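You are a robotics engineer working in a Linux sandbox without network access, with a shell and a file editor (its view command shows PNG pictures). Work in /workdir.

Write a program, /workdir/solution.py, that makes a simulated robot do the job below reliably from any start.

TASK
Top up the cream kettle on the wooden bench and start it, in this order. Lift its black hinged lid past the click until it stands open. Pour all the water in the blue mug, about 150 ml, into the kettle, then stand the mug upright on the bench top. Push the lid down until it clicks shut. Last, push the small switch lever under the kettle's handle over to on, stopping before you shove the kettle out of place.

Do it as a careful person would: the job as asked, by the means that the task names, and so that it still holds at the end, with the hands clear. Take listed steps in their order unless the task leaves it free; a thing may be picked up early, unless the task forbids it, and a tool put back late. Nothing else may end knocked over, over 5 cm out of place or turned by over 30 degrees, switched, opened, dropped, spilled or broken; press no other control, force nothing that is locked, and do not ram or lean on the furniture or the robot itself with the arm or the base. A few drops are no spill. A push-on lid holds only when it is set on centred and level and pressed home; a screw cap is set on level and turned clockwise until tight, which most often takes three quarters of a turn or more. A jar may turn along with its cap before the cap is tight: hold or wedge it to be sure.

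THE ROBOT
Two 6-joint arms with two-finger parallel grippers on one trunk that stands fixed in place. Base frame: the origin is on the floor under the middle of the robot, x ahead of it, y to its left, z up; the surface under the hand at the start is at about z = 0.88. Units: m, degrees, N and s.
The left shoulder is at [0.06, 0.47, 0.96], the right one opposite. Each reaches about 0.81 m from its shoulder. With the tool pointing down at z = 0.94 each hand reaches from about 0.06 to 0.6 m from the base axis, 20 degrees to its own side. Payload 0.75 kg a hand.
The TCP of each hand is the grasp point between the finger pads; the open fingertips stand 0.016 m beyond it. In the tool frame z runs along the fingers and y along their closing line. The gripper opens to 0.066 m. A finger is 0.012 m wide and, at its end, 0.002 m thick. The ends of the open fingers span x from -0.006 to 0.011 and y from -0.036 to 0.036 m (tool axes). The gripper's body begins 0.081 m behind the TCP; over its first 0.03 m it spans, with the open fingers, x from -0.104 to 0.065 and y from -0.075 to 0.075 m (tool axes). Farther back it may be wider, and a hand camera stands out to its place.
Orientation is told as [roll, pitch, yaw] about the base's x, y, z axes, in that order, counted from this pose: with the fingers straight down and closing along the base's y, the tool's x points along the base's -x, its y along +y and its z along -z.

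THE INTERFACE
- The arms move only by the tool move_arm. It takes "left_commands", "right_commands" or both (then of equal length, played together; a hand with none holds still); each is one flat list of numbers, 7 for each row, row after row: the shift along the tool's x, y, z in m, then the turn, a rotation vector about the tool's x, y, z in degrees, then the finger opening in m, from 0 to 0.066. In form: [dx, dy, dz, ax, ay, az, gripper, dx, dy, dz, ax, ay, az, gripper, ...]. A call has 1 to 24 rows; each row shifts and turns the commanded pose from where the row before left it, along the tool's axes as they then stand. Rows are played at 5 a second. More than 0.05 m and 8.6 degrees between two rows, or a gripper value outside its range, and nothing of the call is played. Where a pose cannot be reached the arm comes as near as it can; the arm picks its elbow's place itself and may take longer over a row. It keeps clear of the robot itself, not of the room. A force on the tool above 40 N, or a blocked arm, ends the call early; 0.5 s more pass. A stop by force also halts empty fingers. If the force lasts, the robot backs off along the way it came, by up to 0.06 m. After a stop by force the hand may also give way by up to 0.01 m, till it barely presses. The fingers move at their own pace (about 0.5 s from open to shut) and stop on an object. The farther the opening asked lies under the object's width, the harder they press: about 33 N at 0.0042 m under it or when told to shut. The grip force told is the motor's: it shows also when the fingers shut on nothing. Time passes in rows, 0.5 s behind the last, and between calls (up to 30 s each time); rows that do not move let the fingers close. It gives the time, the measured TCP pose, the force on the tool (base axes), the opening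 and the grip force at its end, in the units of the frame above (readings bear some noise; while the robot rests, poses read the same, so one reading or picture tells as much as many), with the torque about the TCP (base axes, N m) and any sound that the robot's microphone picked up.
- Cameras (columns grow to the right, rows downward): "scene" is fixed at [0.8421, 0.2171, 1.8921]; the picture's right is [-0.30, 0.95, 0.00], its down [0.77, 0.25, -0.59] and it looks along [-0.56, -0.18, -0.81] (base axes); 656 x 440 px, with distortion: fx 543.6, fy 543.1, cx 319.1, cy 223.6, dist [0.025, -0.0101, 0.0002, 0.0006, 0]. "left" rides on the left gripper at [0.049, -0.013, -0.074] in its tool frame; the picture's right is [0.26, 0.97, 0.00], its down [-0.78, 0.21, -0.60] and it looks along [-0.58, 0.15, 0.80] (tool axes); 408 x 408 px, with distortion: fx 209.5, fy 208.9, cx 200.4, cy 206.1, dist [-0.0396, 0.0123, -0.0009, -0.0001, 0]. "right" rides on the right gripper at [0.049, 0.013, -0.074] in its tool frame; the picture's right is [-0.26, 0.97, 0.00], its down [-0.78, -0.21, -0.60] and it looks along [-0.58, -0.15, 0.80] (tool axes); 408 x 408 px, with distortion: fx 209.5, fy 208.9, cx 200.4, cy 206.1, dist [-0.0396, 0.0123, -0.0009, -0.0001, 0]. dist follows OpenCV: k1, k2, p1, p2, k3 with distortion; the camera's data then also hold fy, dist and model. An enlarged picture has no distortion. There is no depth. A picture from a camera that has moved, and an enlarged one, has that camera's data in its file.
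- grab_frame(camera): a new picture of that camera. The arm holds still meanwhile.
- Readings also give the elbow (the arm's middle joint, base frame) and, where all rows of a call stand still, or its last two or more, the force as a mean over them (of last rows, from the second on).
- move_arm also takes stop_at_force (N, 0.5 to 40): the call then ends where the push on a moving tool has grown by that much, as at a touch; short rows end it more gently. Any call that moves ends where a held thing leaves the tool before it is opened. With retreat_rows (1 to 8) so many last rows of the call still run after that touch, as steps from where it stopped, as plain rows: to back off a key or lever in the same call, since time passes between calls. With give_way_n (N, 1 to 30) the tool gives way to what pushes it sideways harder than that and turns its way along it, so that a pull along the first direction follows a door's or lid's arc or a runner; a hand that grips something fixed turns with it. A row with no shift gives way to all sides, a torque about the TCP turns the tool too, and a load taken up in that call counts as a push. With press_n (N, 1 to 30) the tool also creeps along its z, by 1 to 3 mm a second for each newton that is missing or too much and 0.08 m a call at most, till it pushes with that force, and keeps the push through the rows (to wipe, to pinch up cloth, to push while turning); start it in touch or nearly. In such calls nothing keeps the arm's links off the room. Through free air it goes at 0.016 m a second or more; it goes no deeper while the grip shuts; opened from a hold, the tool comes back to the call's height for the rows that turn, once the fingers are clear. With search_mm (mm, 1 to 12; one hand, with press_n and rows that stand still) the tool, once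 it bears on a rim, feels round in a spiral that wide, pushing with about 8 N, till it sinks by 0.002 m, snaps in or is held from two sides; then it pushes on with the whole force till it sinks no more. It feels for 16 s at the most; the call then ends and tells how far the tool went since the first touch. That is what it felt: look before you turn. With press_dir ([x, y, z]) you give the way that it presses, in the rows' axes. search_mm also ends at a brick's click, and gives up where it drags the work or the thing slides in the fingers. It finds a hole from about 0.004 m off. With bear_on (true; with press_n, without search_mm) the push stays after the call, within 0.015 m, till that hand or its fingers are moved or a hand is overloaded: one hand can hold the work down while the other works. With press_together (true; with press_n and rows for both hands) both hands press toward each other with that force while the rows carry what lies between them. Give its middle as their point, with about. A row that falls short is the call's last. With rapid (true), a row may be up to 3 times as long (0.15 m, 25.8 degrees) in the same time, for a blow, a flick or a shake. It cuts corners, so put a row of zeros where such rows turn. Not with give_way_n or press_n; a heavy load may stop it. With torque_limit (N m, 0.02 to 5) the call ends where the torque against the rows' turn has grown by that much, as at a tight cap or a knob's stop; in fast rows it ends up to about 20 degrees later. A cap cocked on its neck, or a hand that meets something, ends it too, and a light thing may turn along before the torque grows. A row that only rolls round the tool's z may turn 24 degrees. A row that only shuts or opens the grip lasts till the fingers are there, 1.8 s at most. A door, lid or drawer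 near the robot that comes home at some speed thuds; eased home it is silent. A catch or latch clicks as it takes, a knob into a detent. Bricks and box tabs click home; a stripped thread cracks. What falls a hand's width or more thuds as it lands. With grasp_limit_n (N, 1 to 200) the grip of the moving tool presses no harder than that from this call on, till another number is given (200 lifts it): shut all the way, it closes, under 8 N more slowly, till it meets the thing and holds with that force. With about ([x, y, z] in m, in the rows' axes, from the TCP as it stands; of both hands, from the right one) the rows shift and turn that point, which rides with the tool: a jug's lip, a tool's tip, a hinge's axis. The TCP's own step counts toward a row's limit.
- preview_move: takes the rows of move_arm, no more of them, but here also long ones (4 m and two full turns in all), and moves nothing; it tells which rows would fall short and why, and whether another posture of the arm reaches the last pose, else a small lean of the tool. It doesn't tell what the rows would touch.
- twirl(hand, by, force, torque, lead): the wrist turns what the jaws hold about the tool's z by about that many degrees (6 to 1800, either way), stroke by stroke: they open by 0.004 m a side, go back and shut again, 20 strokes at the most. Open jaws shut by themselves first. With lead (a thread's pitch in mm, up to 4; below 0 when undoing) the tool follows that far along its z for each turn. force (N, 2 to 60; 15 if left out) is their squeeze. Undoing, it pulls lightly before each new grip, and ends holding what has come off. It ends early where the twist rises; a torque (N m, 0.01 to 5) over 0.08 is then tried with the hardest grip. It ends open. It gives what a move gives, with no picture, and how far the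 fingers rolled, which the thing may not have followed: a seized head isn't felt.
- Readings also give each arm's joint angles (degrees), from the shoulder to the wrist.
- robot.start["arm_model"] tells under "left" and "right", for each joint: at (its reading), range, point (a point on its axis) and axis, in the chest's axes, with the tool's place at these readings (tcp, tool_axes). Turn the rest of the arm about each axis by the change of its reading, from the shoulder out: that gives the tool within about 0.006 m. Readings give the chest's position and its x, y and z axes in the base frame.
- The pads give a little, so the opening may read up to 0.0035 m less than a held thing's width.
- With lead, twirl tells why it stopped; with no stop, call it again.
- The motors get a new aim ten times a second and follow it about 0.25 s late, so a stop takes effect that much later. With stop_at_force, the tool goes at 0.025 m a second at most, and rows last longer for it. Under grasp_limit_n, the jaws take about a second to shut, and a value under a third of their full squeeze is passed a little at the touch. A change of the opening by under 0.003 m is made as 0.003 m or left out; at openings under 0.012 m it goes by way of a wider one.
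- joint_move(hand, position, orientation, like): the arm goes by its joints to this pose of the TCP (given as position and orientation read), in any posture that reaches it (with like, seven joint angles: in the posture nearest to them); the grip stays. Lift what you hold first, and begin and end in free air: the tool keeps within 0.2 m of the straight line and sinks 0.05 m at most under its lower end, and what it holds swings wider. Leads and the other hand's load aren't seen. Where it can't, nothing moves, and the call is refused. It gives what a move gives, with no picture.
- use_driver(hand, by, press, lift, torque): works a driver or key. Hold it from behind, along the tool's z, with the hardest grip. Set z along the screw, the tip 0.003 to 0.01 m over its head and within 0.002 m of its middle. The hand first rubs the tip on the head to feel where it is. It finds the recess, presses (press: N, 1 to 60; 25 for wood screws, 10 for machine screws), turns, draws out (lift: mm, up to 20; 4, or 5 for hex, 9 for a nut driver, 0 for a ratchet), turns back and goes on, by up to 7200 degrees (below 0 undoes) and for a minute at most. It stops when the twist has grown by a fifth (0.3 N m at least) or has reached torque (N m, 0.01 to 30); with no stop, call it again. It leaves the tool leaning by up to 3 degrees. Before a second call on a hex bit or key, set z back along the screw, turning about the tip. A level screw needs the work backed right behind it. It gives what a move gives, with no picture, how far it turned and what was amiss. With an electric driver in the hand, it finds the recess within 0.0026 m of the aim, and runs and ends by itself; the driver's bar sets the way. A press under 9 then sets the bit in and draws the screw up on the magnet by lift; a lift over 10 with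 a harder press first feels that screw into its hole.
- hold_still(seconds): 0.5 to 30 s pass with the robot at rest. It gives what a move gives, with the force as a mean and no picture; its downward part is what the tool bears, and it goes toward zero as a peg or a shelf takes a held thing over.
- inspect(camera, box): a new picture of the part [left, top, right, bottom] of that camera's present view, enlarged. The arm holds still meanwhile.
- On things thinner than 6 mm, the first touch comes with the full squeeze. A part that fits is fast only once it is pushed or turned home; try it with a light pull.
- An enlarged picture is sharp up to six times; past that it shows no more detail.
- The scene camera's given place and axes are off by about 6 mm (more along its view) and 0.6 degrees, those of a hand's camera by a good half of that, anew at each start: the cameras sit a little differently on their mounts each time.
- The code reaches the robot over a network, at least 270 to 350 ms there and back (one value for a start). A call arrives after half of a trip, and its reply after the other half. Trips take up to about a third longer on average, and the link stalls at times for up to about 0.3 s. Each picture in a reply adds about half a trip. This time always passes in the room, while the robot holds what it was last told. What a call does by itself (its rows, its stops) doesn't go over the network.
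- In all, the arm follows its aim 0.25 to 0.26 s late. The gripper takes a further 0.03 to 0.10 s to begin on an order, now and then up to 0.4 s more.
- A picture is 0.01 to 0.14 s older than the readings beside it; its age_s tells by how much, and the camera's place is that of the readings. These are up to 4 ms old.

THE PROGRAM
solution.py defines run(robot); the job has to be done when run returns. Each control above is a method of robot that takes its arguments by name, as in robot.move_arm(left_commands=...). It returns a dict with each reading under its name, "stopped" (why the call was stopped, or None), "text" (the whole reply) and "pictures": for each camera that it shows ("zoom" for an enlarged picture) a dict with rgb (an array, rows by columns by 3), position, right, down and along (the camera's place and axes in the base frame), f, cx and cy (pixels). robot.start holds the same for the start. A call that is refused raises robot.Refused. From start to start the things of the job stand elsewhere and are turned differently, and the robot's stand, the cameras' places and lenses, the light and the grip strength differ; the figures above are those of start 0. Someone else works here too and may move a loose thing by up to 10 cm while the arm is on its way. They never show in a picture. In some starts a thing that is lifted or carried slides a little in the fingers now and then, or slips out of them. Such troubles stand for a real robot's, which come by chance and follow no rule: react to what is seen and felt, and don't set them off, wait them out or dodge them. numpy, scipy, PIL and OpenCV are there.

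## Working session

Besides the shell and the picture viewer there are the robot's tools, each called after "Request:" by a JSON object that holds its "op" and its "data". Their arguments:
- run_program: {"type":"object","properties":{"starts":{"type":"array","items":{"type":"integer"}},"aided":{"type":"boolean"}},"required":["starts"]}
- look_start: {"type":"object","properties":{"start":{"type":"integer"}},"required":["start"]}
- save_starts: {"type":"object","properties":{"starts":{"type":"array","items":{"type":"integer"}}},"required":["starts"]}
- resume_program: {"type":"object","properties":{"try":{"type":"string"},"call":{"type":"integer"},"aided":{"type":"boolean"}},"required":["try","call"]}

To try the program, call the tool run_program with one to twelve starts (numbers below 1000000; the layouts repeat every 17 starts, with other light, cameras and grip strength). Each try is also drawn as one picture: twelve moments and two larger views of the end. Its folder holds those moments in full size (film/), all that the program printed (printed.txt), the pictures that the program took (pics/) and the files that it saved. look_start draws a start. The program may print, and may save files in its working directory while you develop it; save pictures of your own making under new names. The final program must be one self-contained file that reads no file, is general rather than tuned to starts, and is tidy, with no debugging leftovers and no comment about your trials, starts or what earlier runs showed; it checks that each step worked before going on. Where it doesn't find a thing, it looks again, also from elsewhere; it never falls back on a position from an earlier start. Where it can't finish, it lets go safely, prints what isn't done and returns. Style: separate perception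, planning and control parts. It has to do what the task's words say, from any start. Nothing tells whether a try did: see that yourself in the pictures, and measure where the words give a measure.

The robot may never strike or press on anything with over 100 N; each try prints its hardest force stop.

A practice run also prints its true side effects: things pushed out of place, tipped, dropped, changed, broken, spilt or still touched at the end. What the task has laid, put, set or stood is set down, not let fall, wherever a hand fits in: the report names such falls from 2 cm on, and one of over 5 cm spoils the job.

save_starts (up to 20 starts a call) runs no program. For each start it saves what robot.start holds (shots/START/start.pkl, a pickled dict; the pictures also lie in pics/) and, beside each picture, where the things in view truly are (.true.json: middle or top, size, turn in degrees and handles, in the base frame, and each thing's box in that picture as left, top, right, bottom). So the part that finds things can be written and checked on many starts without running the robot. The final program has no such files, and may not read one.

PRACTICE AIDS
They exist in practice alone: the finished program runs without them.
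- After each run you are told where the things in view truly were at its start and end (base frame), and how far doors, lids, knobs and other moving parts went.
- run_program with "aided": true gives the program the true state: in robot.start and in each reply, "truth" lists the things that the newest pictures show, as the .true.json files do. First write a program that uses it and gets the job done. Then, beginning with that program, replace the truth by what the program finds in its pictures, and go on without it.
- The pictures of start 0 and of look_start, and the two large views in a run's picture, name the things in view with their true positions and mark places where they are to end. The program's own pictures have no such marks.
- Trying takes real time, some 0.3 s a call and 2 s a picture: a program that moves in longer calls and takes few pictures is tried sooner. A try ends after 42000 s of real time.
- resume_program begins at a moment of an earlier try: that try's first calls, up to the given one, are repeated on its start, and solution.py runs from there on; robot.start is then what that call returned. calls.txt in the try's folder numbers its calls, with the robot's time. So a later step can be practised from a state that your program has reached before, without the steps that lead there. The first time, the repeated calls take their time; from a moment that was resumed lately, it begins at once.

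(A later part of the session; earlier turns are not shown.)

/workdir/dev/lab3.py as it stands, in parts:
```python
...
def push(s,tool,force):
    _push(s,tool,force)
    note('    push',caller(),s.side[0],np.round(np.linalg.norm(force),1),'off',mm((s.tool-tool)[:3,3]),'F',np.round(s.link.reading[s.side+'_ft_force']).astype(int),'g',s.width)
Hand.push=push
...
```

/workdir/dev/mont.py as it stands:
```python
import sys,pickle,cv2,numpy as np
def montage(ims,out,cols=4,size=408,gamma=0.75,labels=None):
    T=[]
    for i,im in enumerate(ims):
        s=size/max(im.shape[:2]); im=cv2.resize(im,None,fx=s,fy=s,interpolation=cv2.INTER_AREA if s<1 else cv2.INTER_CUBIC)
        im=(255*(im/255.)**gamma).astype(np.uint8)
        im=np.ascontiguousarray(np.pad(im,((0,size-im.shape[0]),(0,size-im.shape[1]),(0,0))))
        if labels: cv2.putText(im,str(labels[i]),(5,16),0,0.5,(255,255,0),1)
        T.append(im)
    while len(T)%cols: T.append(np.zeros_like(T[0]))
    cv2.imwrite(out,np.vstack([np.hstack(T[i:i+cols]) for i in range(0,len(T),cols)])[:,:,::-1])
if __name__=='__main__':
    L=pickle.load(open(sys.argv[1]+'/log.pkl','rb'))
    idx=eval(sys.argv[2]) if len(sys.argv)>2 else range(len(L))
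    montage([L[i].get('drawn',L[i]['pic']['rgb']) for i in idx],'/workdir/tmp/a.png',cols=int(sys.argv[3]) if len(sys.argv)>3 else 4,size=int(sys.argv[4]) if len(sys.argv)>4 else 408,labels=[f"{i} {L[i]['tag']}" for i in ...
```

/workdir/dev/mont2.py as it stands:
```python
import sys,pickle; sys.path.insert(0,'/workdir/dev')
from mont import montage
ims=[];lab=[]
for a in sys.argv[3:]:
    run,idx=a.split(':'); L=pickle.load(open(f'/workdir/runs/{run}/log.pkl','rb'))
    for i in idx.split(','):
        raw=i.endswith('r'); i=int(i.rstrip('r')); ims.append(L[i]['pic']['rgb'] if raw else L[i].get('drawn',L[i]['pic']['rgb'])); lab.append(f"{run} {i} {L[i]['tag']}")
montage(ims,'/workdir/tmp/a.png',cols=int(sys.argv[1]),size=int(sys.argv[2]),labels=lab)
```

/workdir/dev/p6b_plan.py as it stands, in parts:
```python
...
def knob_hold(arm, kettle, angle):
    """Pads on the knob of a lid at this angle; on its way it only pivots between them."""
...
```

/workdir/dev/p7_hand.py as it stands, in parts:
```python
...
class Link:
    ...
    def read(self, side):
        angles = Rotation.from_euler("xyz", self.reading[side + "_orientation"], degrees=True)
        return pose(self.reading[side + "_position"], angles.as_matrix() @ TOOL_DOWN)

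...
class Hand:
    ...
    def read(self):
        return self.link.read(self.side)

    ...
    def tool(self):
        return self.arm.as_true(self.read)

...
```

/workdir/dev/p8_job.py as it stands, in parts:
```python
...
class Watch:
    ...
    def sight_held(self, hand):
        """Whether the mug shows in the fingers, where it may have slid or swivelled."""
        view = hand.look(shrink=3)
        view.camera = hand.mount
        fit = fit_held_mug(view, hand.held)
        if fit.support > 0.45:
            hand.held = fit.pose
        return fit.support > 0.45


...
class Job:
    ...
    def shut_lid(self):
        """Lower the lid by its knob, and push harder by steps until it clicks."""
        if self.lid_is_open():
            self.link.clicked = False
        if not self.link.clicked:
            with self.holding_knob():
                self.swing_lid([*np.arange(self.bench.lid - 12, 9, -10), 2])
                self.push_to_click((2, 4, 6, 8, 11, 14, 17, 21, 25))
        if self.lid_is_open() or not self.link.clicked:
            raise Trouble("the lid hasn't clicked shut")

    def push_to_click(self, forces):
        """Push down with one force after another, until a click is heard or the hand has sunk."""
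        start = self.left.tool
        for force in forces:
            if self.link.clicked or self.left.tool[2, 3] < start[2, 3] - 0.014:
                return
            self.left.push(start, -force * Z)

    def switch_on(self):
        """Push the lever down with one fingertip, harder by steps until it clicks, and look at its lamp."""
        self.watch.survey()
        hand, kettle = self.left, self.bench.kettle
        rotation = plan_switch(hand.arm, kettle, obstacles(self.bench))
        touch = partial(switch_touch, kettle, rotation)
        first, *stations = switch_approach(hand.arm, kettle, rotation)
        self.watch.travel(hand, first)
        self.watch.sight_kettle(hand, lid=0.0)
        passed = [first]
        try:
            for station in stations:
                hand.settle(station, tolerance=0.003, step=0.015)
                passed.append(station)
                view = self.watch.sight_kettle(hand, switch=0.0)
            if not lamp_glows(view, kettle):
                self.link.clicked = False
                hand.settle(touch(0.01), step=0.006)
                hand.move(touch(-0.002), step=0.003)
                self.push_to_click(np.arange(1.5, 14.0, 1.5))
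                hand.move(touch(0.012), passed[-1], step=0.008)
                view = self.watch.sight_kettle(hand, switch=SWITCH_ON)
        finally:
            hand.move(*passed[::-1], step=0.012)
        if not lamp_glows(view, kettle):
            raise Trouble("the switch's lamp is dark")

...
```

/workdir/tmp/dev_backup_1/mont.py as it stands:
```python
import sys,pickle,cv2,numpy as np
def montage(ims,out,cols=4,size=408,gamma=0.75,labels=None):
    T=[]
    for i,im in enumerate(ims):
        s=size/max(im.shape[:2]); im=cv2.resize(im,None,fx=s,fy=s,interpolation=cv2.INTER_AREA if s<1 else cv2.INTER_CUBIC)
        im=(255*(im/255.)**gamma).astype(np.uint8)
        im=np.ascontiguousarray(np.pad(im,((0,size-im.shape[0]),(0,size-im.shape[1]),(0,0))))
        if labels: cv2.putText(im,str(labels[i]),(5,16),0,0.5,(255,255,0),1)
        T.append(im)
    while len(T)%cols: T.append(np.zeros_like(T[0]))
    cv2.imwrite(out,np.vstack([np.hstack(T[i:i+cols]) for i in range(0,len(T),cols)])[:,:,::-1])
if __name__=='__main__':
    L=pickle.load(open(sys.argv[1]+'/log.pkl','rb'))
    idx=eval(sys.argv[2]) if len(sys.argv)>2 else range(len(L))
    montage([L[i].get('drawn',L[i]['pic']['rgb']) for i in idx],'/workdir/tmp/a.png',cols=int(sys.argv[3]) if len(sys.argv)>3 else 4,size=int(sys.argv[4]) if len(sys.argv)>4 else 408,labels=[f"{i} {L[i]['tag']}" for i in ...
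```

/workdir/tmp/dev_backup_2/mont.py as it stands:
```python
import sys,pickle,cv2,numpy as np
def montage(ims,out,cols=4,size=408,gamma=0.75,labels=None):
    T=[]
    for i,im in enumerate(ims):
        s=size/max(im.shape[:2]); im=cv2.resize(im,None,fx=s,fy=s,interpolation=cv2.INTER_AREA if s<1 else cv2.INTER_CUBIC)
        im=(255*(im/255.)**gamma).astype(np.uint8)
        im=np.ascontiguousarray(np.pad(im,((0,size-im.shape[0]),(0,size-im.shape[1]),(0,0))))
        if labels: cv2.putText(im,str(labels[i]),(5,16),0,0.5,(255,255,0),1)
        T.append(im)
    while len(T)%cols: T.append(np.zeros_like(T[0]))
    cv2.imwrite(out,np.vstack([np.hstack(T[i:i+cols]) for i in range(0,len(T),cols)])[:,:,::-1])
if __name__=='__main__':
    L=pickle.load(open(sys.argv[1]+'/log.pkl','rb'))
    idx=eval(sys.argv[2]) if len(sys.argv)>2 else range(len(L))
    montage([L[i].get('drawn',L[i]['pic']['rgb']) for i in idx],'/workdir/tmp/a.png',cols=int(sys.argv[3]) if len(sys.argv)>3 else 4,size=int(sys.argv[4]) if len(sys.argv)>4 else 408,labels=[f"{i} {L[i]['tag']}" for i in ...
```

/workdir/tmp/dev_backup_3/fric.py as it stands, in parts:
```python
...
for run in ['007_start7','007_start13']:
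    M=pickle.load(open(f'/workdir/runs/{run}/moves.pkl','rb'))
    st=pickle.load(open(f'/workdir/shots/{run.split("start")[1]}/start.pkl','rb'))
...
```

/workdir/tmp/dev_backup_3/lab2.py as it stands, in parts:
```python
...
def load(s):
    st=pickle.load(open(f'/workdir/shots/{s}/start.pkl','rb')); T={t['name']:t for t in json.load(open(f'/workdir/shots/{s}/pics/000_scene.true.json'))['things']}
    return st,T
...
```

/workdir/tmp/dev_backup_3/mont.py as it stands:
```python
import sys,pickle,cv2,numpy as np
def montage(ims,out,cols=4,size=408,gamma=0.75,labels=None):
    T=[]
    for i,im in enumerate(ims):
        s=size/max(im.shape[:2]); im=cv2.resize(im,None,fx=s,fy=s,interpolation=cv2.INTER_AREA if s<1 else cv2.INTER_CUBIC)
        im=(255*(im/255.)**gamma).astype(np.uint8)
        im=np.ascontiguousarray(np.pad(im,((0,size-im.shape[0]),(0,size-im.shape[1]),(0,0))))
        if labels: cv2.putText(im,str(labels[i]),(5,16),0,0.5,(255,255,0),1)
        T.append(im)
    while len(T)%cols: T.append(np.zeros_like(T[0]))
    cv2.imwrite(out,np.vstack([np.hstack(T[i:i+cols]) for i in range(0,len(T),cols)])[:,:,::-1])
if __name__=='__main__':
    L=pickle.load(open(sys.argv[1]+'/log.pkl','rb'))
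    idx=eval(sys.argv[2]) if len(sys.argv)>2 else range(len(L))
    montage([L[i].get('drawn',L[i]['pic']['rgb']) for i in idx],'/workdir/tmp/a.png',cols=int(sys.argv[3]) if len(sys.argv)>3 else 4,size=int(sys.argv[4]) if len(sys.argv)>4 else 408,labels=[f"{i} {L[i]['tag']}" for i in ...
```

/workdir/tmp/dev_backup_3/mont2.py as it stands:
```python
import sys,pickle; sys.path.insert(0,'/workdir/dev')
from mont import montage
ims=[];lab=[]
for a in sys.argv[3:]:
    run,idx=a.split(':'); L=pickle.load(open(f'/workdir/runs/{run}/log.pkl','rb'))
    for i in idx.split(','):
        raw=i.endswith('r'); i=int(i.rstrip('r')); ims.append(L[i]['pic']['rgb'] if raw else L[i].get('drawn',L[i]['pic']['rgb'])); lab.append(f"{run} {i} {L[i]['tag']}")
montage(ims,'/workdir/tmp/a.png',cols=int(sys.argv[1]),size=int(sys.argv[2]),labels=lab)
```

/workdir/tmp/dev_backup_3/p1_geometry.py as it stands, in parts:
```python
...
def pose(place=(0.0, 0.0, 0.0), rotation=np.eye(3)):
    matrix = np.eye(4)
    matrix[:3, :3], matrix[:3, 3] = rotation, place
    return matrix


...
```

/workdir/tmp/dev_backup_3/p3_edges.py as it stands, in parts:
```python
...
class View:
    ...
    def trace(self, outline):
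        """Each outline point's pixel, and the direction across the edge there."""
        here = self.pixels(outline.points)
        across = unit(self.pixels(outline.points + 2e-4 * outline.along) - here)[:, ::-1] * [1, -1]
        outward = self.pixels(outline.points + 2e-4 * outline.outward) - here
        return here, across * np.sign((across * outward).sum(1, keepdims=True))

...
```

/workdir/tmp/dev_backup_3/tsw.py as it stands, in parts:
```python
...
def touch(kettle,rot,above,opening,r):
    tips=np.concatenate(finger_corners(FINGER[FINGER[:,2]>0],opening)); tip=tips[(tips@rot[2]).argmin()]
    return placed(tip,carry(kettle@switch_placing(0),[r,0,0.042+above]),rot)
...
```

```bash
cd /workdir; cut -c1-190 runs/018_start14/trace.txt
```

```text
-1 find kettle (array([504.3,  -3.8]), np.float64(90.4)) true (array([502.,   0.]), 90.0, -0.0)
    mug [ 582.2 -181.5] 73 0.00 err [-0.8 -2.5  0.4] 168
0 find kettle (array([504.6,  -3.6]), np.float64(90.5)) true (array([502.,   0.]), 90.0, -0.0)
1 12.8 survey r sup 0.89 205 shift 7.6 4.2 
2 12.8 survey l sup 0.79 209 shift 10.0 3.4 
    lid match 0.0
3 16.0 holding_kettle r sup 0.74 114 shift 6.2 0.9 
4 18.6 holding_kettle r sup 0.88 108 shift 0.7 0.2 
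    push press_rim r 8.0 off [ 2.  -0.1  2.7] F [ 6  6 23] g 0.0
5 26.0 holding_knob l sup 0.80 138 shift 6.3 0.6 
6 28.8 holding_knob l sup 0.74 76 shift 2.2 0.6 
    push unlatch_lid l 2.5 off [ 0.1 -0.  -0.1] F [ -5   5 -11] g 0.0229
    push unlatch_lid l 4.0 off [-0.1 -0.1  0. ] F [ -1  -1 -10] g 0.0229
    push unlatch_lid l 5.5 off [-0.1 -0.   0.2] F [ -5   2 -14] g 0.0229
    push unlatch_lid l 7.0 off [ 3.   4.9 20.3] F [ -4   2 -12] g 0.0224
7 find kettle (array([505.9,  -2.9]), np.float64(88.9)) true (array([502.9,   1. ]), 88.0, 82.0)
8 58.0 survey r sup 0.88 205 shift 0.5 0.4 
9 58.0 survey l sup 0.81 220 shift 0.9 0.6 
    lid match 0.54
    mug [ 584.5 -177.3] -93 0.89 err [0.9 1.8 4.5] 2
11 68.2 take_mug r sup 0.92 57 shift 5.3 0.6 
    mug [ 587.6 -181.3] -93 0.63 err [ 4.  -2.2  1.5] 2
    planned dip 38 depth 17.3 ahead 10.8 roll -0.0
12 78.6 take_mug held 0.39 16 dip 38 depth 16.3 ahead 11.2 roll 2.9 tilt 4/2 err [ 4.4 -3.4 -0.1] g 0.007 str 0.88
13 78.6 release_mug held 0.39 16 dip 37 depth 16.3 ahead 11.2 roll 2.9 tilt 4/2 err [ 4.4 -3.4 -1.1] g 0.007 str 0.88
14 80.9 release_mug held 0.42 17 dip 38 depth 16.4 ahead 11.1 roll 2.9 tilt 3/2 err [ 4.5 -3.5 -0.3] g 0.007 str 0.88
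15 find kettle (array([505.9,  -3. ]), np.float64(88.9)) true (array([502.9,   1. ]), 88.0, 82.0)
16 98.9 survey r sup 0.86 203 shift 0.7 0.2 
17 98.9 survey l sup 0.83 225 shift 0.8 0.2 
    lid match 0.55
    mug [ 588.2 -175. ] -94 1.33 err [1.3 2.1 3.8] 2
19 109.7 take_mug r sup 0.95 59 shift 4.2 0.7 
    mug [ 591.6 -178.1] -94 0.93 err [ 4.7 -1.   2.2] 2
    planned dip 38 depth 16.8 ahead 10.5 roll 0.0
20 117.4 take_mug held 0.56 23 dip 40 depth 16.4 ahead 10.4 roll 1.5 tilt 4/2 err [ 6.2 -2.   0.3] g 0.007 str 0.88
21 122.8 pour l sup 0.84 315 shift 3.0 0.5 
22 122.8 pour held 0.82 32 dip 40 depth 16.5 ahead 10.3 roll 0.9 tilt 23/23 err [ 1.5 -0.5  0.2] g 0.007 str 0.88
    plan 1 [   0.8 -110.8  136.3] [   0.8 -110.8  136.3]
23 127.7 pour held 0.82 32 dip 40 depth 16.6 ahead 10.1 roll 0.4 tilt 41/41 err [ 1.5 -0.4  1.5] g 0.007 str 0.93
24 130.6 pour held 0.82 33 dip 40 depth 16.5 ahead 9.8 roll 0.6 tilt 51/51 err [1.1 0.5 1.4] g 0.007 str 0.93
25 133.6 pour held 0.80 32 dip 39 depth 16.3 ahead 9.7 roll 0.5 tilt 61/61 err [1.1 0.3 0.8] g 0.007 str 0.91
26 136.8 pour held 0.79 31 dip 40 depth 16.5 ahead 9.8 roll 0.5 tilt 73/73 err [ 0.9 -0.3  0.8] g 0.007 str 0.88
    plan 5 [   0.5 -110.8  136.3] [   0.5 -110.8  130.3]
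27 140.1 pour held 0.78 31 dip 39 depth 16.4 ahead 9.6 roll 0.5 tilt 88/87 err [0.5 0.6 1.9] g 0.007 str 0.87
28 147.3 pour held 0.68 31 dip 46 depth 15.8 ahead 9.4 roll 1.1 tilt 111/109 err [5.4 2.  3.2] g 0.007 str 0.85
29 154.7 release_mug held 0.83 33 dip 41 depth 16.6 ahead 9.8 roll 0.4 tilt 23/23 err [ 2.2 -0.1  1.5] g 0.007 str 0.87
30 159.6 release_mug held 0.63 26 dip 40 depth 16.6 ahead 9.9 roll 1.1 tilt 1/1 err [ 4.8 -1.3  1.9] g 0.007 str 0.90
    mug [ 589.2 -174. ] -96 1.47 err [2.  1.3 3.7] 4
32 find kettle (array([505.9,  -2.8]), np.float64(88.9)) true (array([502.9,   1. ]), 88.0, 81.9)
33 179.5 survey r sup 0.86 202 shift 0.9 0.2 
34 179.5 survey l sup 0.83 225 shift 0.8 0.3 
    lid match 0.56
35 182.7 holding_knob l sup 0.67 133 shift 2.3 0.2 
36 187.2 holding_knob l sup 0.60 56 shift 3.2 0.2 
    push push_to_click l 2.0 off [ 0.4 -0.4 -0.9] F [-6  3  4] g 0.0229
    push push_to_click l 4.0 off [ 0.4 -0.6 -1.3] F [ 5 -7 15] g 0.0229
    push push_to_click l 6.0 off [ 0.5 -0.2 -1.8] F [ 4 -6 15] g 0.0229
   ! push_to_click left 200.3  heard: click
    push push_to_click l 8.0 off [ 0.4 -0.9 -4.6] F [ 4 -4 16] g 0.0229
37 find kettle (array([504.9,  -4.2]), np.float64(88.9)) true (array([503.5,   1. ]), 89.0, -0.0)
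38 212.4 survey r sup 0.89 207 shift 1.4 0.3 
39 212.4 survey l sup 0.81 220 shift 1.1 0.4 
    lid match 0.0
40 219.8 switch_on l sup 0.59 101 shift 3.5 0.5 
41 223.1 switch_on l sup 0.70 50 shift 1.7 0.3 
42 225.6 switch_on l sup 0.65 46 shift 0.6 0.4 
    lamp [-1.52 -1.57] free 1.0 true 0.0
    push push_to_click l 1.5 off [ 0.1 -0.   0. ] F [-2  2  7] g 0.0653
    push push_to_click l 3.0 off [-0.4  0.5 -4.9] F [ 2 -1  5] g 0.0655
   ! push_to_click left 233.1  heard: click
    push push_to_click l 4.5 off [ -0.6   1.1 -10. ] F [-11   5   6] g 0.0647
43 235.6 switch_on l sup 0.66 47 shift 1.5 0.4 
    lamp [ 0.5 -1.1] free 1.0 true 14.0
```

View /workdir/runs/018_start14/film.png

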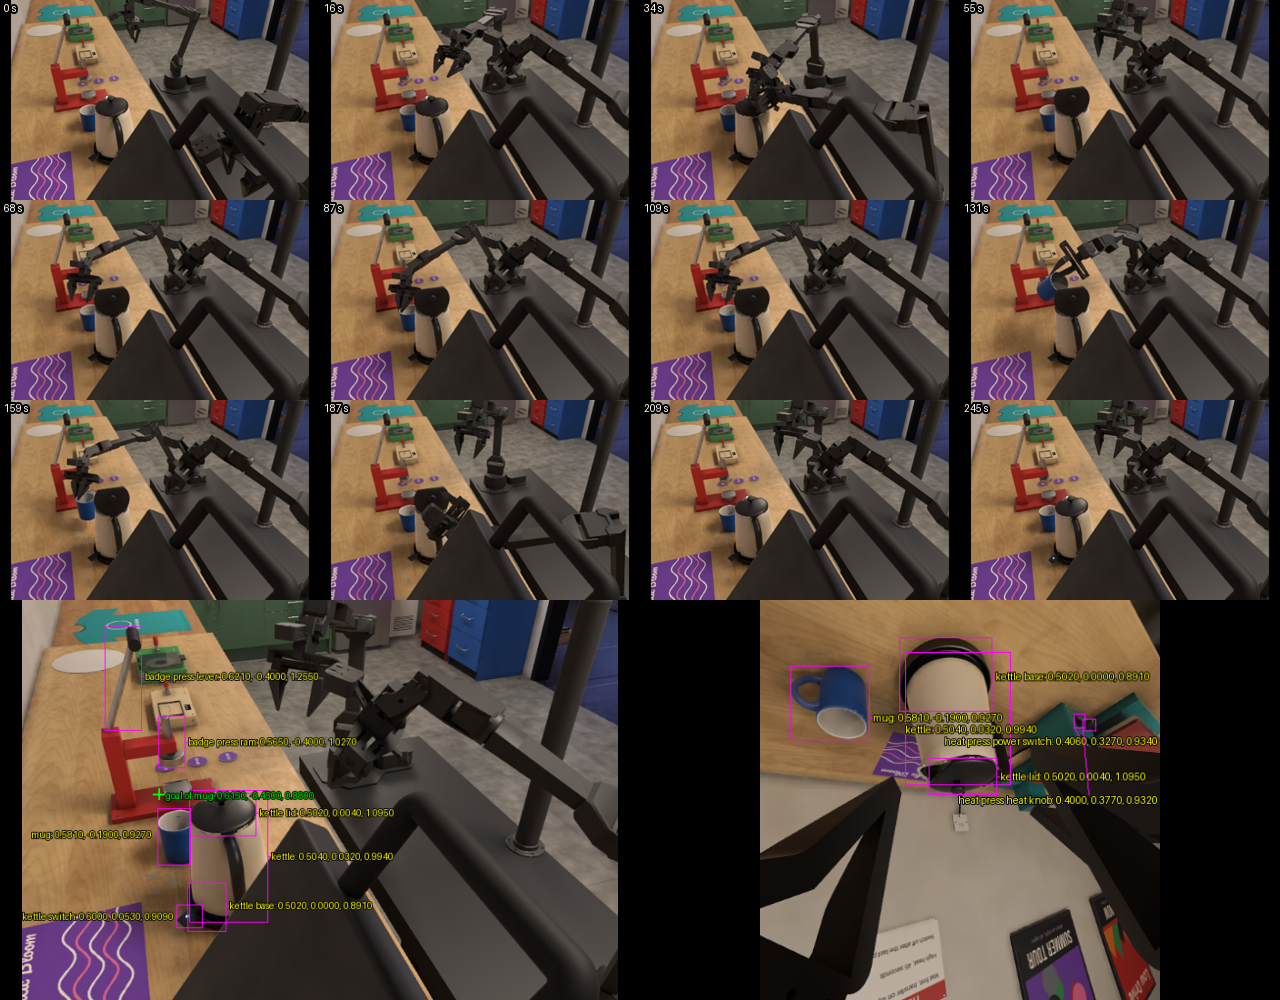

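```bash
cd /workdir; python3 dev/mont2.py 4 380 018_start14:12,12r,20,22,28,28r,30,11; for s in 12 1 3 4 6; do echo $s; grep -E "held|plan" runs/018_start$s/trace.txt | cut -c1-150 | awk '{printf "%s\n",$0}' | sed -n '1,3p;9,14p'; done
```

```text
12
    planned dip 38 depth 16.9 ahead 10.7 roll 0.3
12 74.9 take_mug held 0.82 70 dip 49 depth 15.2 ahead 4.3 roll 2.0 tilt 12/12 err [ 2.6 -3.3 -1.6] g 0.0058 str 0.63
14 81.8 pour held 0.89 77 dip 50 depth 15.5 ahead 3.2 roll 1.6 tilt 24/23 err [ 1.1 -1.5  2.1] g 0.0058 str 0.90
    plan 4 [  0.9 -61.4 140. ] [  0.8 -71.4 140. ]
18 96.2 pour held 0.87 72 dip 52 depth 15.5 ahead -1.0 roll -5.2 tilt 73/72 err [3.3 2.8 3.3] g 0.0055 str 0.88
    plan 5 [  0.8 -71.4 140. ] [  0.5 -81.4 140. ]
19 99.7 pour held 0.82 68 dip 52 depth 15.5 ahead -1.0 roll -5.5 tilt 87/86 err [2.3 3.5 3.7] g 0.0055 str 0.87
20 107.0 pour held 0.93 72 dip 50 depth 14.6 ahead 0.2 roll -6.4 tilt 109/108 err [-0.1  2.1  2.9] g 0.0055 str 0.84
21 114.7 release_mug held 0.86 68 dip 51 depth 14.4 ahead 0.7 roll -5.9 tilt 18/17 err [ 1.2 -0.   0.6] g 0.0055 str 0.90
1
    planned dip 46 depth 20.7 ahead 7.5 roll -0.2
12 75.9 take_mug held 0.76 41 dip 48 depth 20.3 ahead 8.7 roll 1.2 tilt 3/2 err [ 3.  -5.6  0.8] g 0.0071 str 0.45
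14 81.2 pour held 1.02 65 dip 55 depth 19.2 ahead 3.1 roll 0.3 tilt 25/25 err [ 3.  -1.5 -0.8] g 0.0057 str 0.73
18 95.7 pour held 0.94 65 dip 55 depth 15.0 ahead -0.3 roll -4.4 tilt 73/73 err [ 0.2  3.5 -3.1] g 0.0049 str 0.72
    plan 5 [  0.5 136.7 143.8] [  0.5 126.7 137.8]
19 99.1 pour held 0.97 66 dip 55 depth 14.6 ahead -0.2 roll -4.7 tilt 87/87 err [ 0.8  4.  -3.7] g 0.0049 str 0.73
20 106.3 pour held 0.95 72 dip 57 depth 15.1 ahead -2.3 roll -4.1 tilt 110/109 err [ 1.5  7.2 -4.6] g 0.0049 str 0.69
21 114.1 release_mug held 0.99 67 dip 55 depth 14.2 ahead 0.2 roll -4.5 tilt 20/19 err [ 4.   1.4 -0.8] g 0.0049 str 0.73
22 119.0 release_mug held 0.90 63 dip 54 depth 14.4 ahead 1.2 roll -2.7 tilt 2/2 err [ 5.1 -2.5  0.3] g 0.0048 str 0.52
3
    planned dip 46 depth 19.6 ahead 7.4 roll -0.1
12 72.6 take_mug held 0.85 51 dip 49 depth 19.8 ahead 4.4 roll 0.6 tilt 4/1 err [ 7.9 -3.4 -2.6] g 0.0055 str 0.51
14 79.8 pour held 0.94 55 dip 48 depth 19.2 ahead 4.8 roll -0.2 tilt 23/23 err [ 6.6 -0.3 -0.4] g 0.0055 str 0.83
19 96.8 pour held 0.92 55 dip 50 depth 19.9 ahead 2.9 roll -2.1 tilt 87/86 err [ 7.   0.6 -0.8] g 0.0052 str 0.78
20 104.0 pour held 0.88 56 dip 50 depth 19.9 ahead 2.0 roll -2.0 tilt 109/108 err [6.4 0.7 0.2] g 0.0052 str 0.75
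21 111.2 release_mug held 0.89 54 dip 50 depth 19.5 ahead 3.5 roll -1.7 tilt 22/21 err [ 6.9 -0.1 -1.6] g 0.0052 str 0.83
22 118.3 release_mug held 0.85 51 dip 50 depth 19.5 ahead 4.0 roll -0.8 tilt 1/3 err [ 7.6 -3.1 -1.8] g 0.0052 str 0.54
4
    planned dip 46 depth 19.1 ahead 6.7 roll -0.2
12 75.4 take_mug held 0.91 53 dip 49 depth 18.7 ahead 5.3 roll 4.0 tilt 7/4 err [ 6.2 -1.7 -1.3] g 0.0058 str 0.57
14 82.8 pour held 0.97 55 dip 49 depth 18.2 ahead 5.7 roll 3.3 tilt 23/23 err [2.6 1.2 0.1] g 0.0058 str 0.83
19 99.8 pour held 1.00 50 dip 49 depth 17.5 ahead 3.5 roll -3.3 tilt 87/86 err [ 1.2  0.9 -5.2] g 0.005 str 0.75
20 107.0 pour held 0.94 53 dip 51 depth 18.0 ahead 1.1 roll -3.1 tilt 109/108 err [ 3.1  3.6 -3.5] g 0.005 str 0.73
21 113.2 release_mug held 0.99 54 dip 50 depth 17.2 ahead 3.9 roll -1.4 tilt 18/18 err [ 2.5  0.9 -1.2] g 0.005 str 0.83
22 120.0 release_mug held 0.94 56 dip 51 depth 17.4 ahead 3.4 roll 0.4 tilt 2/1 err [ 5.5 -1.8 -1.3] g 0.005 str 0.60
6
    planned dip 46 depth 20.1 ahead 8.2 roll -0.1
14 78.2 take_mug held 0.78 50 dip 48 depth 19.2 ahead 6.5 roll 1.4 tilt 3/2 err [ 3.  -0.4 -1.3] g 0.006 str 0.58
16 85.8 pour held 0.97 63 dip 48 depth 18.7 ahead 6.1 roll 1.1 tilt 24/24 err [3.  0.8 0.5] g 0.006 str 0.74
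21 102.1 pour held 0.94 65 dip 50 depth 19.1 ahead 4.1 roll 0.8 tilt 87/87 err [ 2.4  3.9 -1.2] g 0.0059 str 0.70
22 109.4 pour held 0.96 65 dip 48 depth 18.5 ahead 4.4 roll 0.5 tilt 109/108 err [ 2.9  1.6 -2.3] g 0.0059 str 0.66
23 116.6 release_mug held 0.98 64 dip 48 depth 18.5 ahead 5.5 roll 0.7 tilt 23/23 err [3.5 1.  0.7] g 0.0059 str 0.74
24 121.8 release_mug held 0.85 54 dip 47 depth 17.7 ahead 5.6 roll 1.1 tilt 2/2 err [ 3.3 -0.8 -1.5] g 0.0058 str 0.60
```

View /workdir/tmp/a.png

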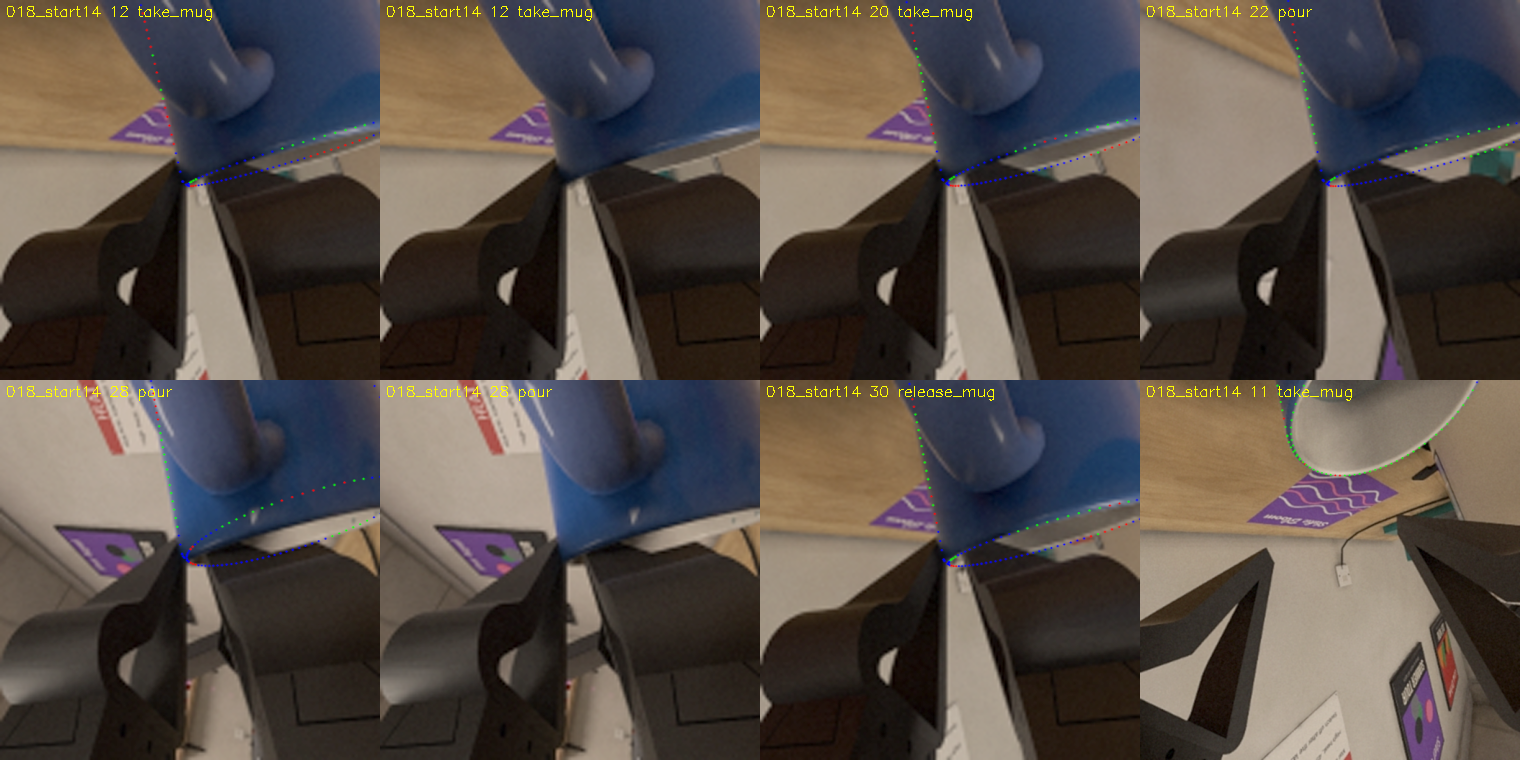

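```bash
cd /workdir; for s in 1 3 12 4; do echo $s; grep -E "find kettle|push|!" runs/018_start$s/trace.txt | sed -e 's/array//g; s/np.float64//g' | cut -c1-110; done
```

```text
1
-1 find kettle (([401.1, -90.9]), (89.9)) true (([400., -98.]), 90.0, -0.0)
0 find kettle (([401.2, -90.4]), (90.0)) true (([400., -98.]), 90.0, -0.0)
    push press_rim r 8.0 off [1.3 1.2 2.3] F [ 5  9 22] g 0.0
    push unlatch_lid l 2.5 off [-0.2 -0.   0. ] F [  8 -11   0] g 0.0225
    push unlatch_lid l 4.0 off [-0.1  0.1  0.1] F [ -7   7 -15] g 0.0225
    push unlatch_lid l 5.5 off [-0.3  0.2  0.4] F [ -2   3 -13] g 0.0225
    push unlatch_lid l 7.0 off [ 3.5  3.4 16.8] F [ -6   7 -16] g 0.0225
7 find kettle (([403.3, -91.2]), (86.3)) true (([401.8, -98.9]), 86.0, 81.8)
24 find kettle (([403.2, -91.2]), (86.2)) true (([401.8, -98.9]), 86.0, 81.8)
    push push_to_click l 2.0 off [-0.7 -1.3 -4.3] F [-4  5  4] g 0.0206
    push push_to_click l 4.0 off [-0.8 -1.5 -4.9] F [ 3 -7 14] g 0.0206
    push push_to_click l 6.0 off [-0.7 -1.4 -5.9] F [  9 -18  20] g 0.0206
   ! push_to_click left 158.0  heard: click
    push push_to_click l 8.0 off [-0.6 -2.2 -8.5] F [  6 -10  19] g 0.0206
29 find kettle (([400.6, -90.6]), (85.7)) true (([399.8, -96.9]), 86.0, -0.0)
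    push push_to_click l 1.5 off [-0.1 -0.2 -0.5] F [ 2 -2  7] g 0.0651
    push push_to_click l 3.0 off [ 0.1  0.6 -1.3] F [-5  4  8] g 0.0645
   ! push_to_click left 192.6  heard: click
    push push_to_click l 4.5 off [ -0.2   1.1 -12.3] F [ 3 -3  6] g 0.0644
3
-1 find kettle (([448.6, -60.8]), (90.5)) true (([450., -59.]), 90.0, -0.0)
0 find kettle (([448.5, -60.4]), (90.4)) true (([450., -59.]), 90.0, -0.0)
    push press_rim r 8.0 off [ 1.3 -0.3  3.2] F [ 3  6 24] g 0.0
    push unlatch_lid l 2.5 off [-0.1 -0.1  0.2] F [ -9  14 -14] g 0.0226
    push unlatch_lid l 4.0 off [1.2 0.2 6.1] F [ -5   8 -14] g 0.0229
    push unlatch_lid l 5.5 off [2.1 0.  8.2] F [ -2   2 -13] g 0.0226
    push unlatch_lid l 7.0 off [ 3.8  0.6 14.6] F [ -2   2 -14] g 0.0226
7 find kettle (([449.6, -60.3]), (87.2)) true (([452.4, -60. ]), 87.0, 81.9)
24 find kettle (([449.7, -60.1]), (87.3)) true (([452.4, -60. ]), 87.0, 81.9)
    push push_to_click l 2.0 off [-0.8 -1.4 -3.2] F [ 2 -2  6] g 0.0209
    push push_to_click l 4.0 off [-1.5 -2.5 -7.8] F [ 3 -5 11] g 0.0209
    push push_to_click l 6.0 off [-1.4 -2.7 -8.7] F [ 4 -5 15] g 0.0209
   ! push_to_click left 160.2  heard: click
    push push_to_click l 8.0 off [ -1.5  -2.9 -11.4] F [  9 -11  21] g 0.0209
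29 find kettle (([447.9, -61. ]), (85.9)) true (([449.3, -58.9]), 85.0, -0.0)
    push push_to_click l 1.5 off [-0.8  0.6 -3.4] F [ 8 -6  6] g 0.0653
   ! push_to_click left 193.6  heard: click
    push push_to_click l 3.0 off [ -2.7   2.1 -12.1] F [0 0 5] g 0.0658
12
-1 find kettle (([495.7, -18.3]), (89.2)) true (([500.,  -5.]), 90.0, -0.0)
0 find kettle (([496., -18.]), (89.3)) true (([500.,  -5.]), 90.0, -0.0)
    push press_rim r 8.0 off [ 0.6 -0.4  3.2] F [ 7 11 24] g 0.0
    push unlatch_lid l 2.5 off [ 0.1 -0.1  0.3] F [ -6   6 -11] g 0.0229
    push unlatch_lid l 4.0 off [-0.1 -0.   0.6] F [ -9   8 -13] g 0.0229
    push unlatch_lid l 5.5 off [ 1.6  4.  15. ] F [ -2   4 -11] g 0.0229
7 find kettle (([496.6, -18.8]), (87.4)) true (([500.9,  -5. ]), 88.0, 81.9)
24 find kettle (([496.8, -18. ]), (87.5)) true (([500.9,  -5. ]), 88.0, 81.9)
    push push_to_click l 2.0 off [-0.8 -0.4 -4. ] F [ 6 -5  8] g 0.0209
    push push_to_click l 4.0 off [-1.3 -1.  -6.8] F [ 2 -2  9] g 0.0209
   ! push_to_click left 164.8  heard: click
    push push_to_click l 6.0 off [ -0.8  -1.8 -10. ] F [ 1 -4 11] g 0.0209
29 find kettle (([492.5, -16.2]), (87.2)) true (([495.4,  -2. ]), 87.0, -0.0)
    push push_to_click l 1.5 off [ 0.   0.  -0.4] F [2 0 8] g 0.0653
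    push push_to_click l 3.0 off [ 0.3  0.3 -2.1] F [-8  5  6] g 0.0647
   ! push_to_click left 199.0  heard: click
    push push_to_click l 4.5 off [  0.4   1.4 -11.8] F [2 0 8] g 0.0647
4
-1 find kettle (([453.8, -82.1]), (89.9)) true (([450., -76.]), 90.0, -0.0)
0 find kettle (([454. , -82.1]), (90.0)) true (([450., -76.]), 90.0, -0.0)
    push press_rim r 8.0 off [-0.3 -0.9  2.1] F [ 4  7 24] g 0.0
    push unlatch_lid l 2.5 off [0.2 0.3 0.1] F [ -6   9 -13] g 0.023
    push unlatch_lid l 4.0 off [0.2 0.5 0.6] F [-3  4 -8] g 0.023
    push unlatch_lid l 5.5 off [ 2.1  3.5 13.4] F [ 3 -4 -7] g 0.023
7 find kettle (([454.6, -82. ]), (88.7)) true (([450.5, -76. ]), 89.0, 81.9)
24 find kettle (([454.5, -82. ]), (88.7)) true (([450.5, -76. ]), 89.0, 81.9)
    push push_to_click l 2.0 off [-0.6 -1.2 -5.2] F [ 4 -7  9] g 0.0209
    push push_to_click l 4.0 off [-0.9 -1.8 -7. ] F [-3  6  6] g 0.0209
    push push_to_click l 6.0 off [-1.1 -1.6 -7.7] F [ 1 -3 10] g 0.0209
   ! push_to_click left 160.7  heard: click
    push push_to_click l 8.0 off [ -1.3  -2.2 -10. ] F [ 2 -5 17] g 0.0205
29 find kettle (([452.2, -80.7]), (89.0)) true (([446.9, -73. ]), 88.0, -0.0)
    push push_to_click l 1.5 off [ 0.2  0.1 -0.5] F [ 3 -1  8] g 0.0652
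    push push_to_click l 3.0 off [-0.2  0.5 -2. ] F [-3  3  8] g 0.0641
   ! push_to_click left 193.9  heard: click
    push push_to_click l 4.5 off [ -0.5   1.6 -12.6] F [13 -8  9] g 0.0641
```

```bash
cd /workdir/dev; python3 - <<'E'
def sub(f,a,b):
    s=open(f).read(); assert s.count(a)==1,(f,a,s.count(a)); open(f,'w').write(s.replace(a,b))
sub('p8_job.py','''        if fit.support > 0.45:
            hand.held = fit.pose
        return fit.support > 0.45
''','''        if fit.support < 0.3:
            return False
        hand.held = fit.pose
        return True
''')
sub('p8_job.py','''    def push_to_click(self, forces):
        """Push down with one force after another, until a click is heard or the hand has sunk."""
        start = self.left.tool
        for force in forces:
            if self.link.clicked or self.left.tool[2, 3] < start[2, 3] - 0.014:
''','''    def push_to_click(self, home, forces):
        """Push down with one force after another, until a click is heard or the hand has sunk past its home pose."""
        start = self.left.tool
        for force in forces:
            if self.link.clicked or self.left.tool[2, 3] < home[2, 3] - 0.008:
''')
sub('p8_job.py','self.push_to_click((2, 4, 6, 8, 11, 14, 17, 21, 25))','self.push_to_click(knob_hold(self.left.arm, self.bench.kettle, -2), (2, 4, 6, 8, 11, 14, 17, 21, 25))')
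sub('p8_job.py','self.push_to_click(np.arange(1.5, 14.0, 1.5))','self.push_to_click(touch(-0.01), np.arange(1.5, 14.0, 1.5))')
E
cat > summ.py <<'E'
"""short account of runs: summ.py 019"""
import sys,glob,re,pickle,numpy as np
for d in sorted(sum([glob.glob(f'/workdir/runs/{p}_*') for p in sys.argv[1:]],[])):
    T=open(d+'/trace.txt').read().split('\n'); o=d.split('/')[-1]
    K=[np.array([float(x) for x in re.findall(r'-?\d+\.?\d*',l.split('true')[1].replace('float64',''))][:3]) for l in T if 'find kettle' in l and 'true (' in l]
    o+=' kettle %.1f %.0f'%(max(np.hypot(*(k-K[0])[:2]) for k in K),max(abs(k[2]-K[0][2]) for k in K))
    def lo(tag):
        v=[(float(m[1]),int(m[2])) for l in T for m in [re.search(tag+r' (?:sup )?(\d\.\d+) (\d+)',l)] if m]
        return '%.2f/%d'%(min(x[0] for x in v),min(x[1] for x in v)) if v else '-'
    o+=' | sup '+' '.join(f'{n} {lo(t)}' for n,t in (('sv','survey .'),('rim','holding_kettle r'),('knob','holding_knob l'),('mug','take_mug r'),('held','held'),('sw','switch_on l')))
    H=[l for l in T if ' held ' in l]; dips=[int(re.search(r'dip (-?\d+)',l)[1]) for l in H]; dep=[float(re.search(r'depth (-?[\d.]+)',l)[1]) for l in H]
    E=[np.array([float(x) for x in re.search(r'err \[(.*?)\]',l)[1].split()]) for l in H if ' pour ' in l and 'err' in l]
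    if H: o+=' | dip %d-%d depth %.0f-%.0f'%(min(dips),max(dips),min(dep),max(dep))+(' err %.0f'%max(np.linalg.norm(e) for e in E) if E else '')
    F=[];last=None
    for l in T:
        m=re.search(r'push (unlatch_lid|push_to_click) l ([\d.]+)',l)
        if m: last=m[2]
        elif last and 'press_rim' not in l and '!' not in l: F.append(last); last=None
    o+=' | F '+' '.join(F)
    M=pickle.load(open(d+'/moves.pkl','rb')); o+=' read %.0f'%max(np.linalg.norm(m['reading'][m['side']+'_ft_force']) for m in M)
    print(o)
E
python3 summ.py 018
```

```text
018_start1 kettle 2.0 4 | sup sv 0.78/196 rim 0.78/100 knob 0.61/65 mug 0.96/76 held 0.76/41 sw 0.54/37 | dip 48-57 depth 14-20 err 9 | F 7.0 8.0 4.5 read 28
018_start12 kettle 5.5 3 | sup sv 0.68/155 rim 0.76/101 knob 0.58/58 mug 0.78/57 held 0.82/68 sw 0.55/40 | dip 49-54 depth 14-16 err 6 | F 5.5 6.0 4.5 read 32
018_start14 kettle 1.8 2 | sup sv 0.79/202 rim 0.74/108 knob 0.60/56 mug 0.92/57 held 0.39/16 sw 0.59/46 | dip 37-46 depth 16-17 err 7 | F 7.0 8.0 4.5 read 31
018_start3 kettle 2.6 5 | sup sv 0.74/175 rim 0.75/89 knob 0.60/63 mug 0.94/75 held 0.85/51 sw 0.62/44 | dip 48-50 depth 19-20 err 7 | F 7.0 8.0 3.0 read 34
018_start4 kettle 4.3 2 | sup sv 0.70/167 rim 0.76/92 knob 0.57/68 mug 0.96/68 held 0.90/44 sw 0.66/46 | dip 49-51 depth 17-19 err 6 | F 5.5 8.0 4.5 read 26
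018_start6 kettle 1.5 2 | sup sv 0.78/183 rim 0.78/107 knob 0.68/67 mug 0.95/75 held 0.78/50 sw 0.65/55 | dip 47-50 depth 18-19 err 5 | F 7.0 8.0 3.0 read 24
```

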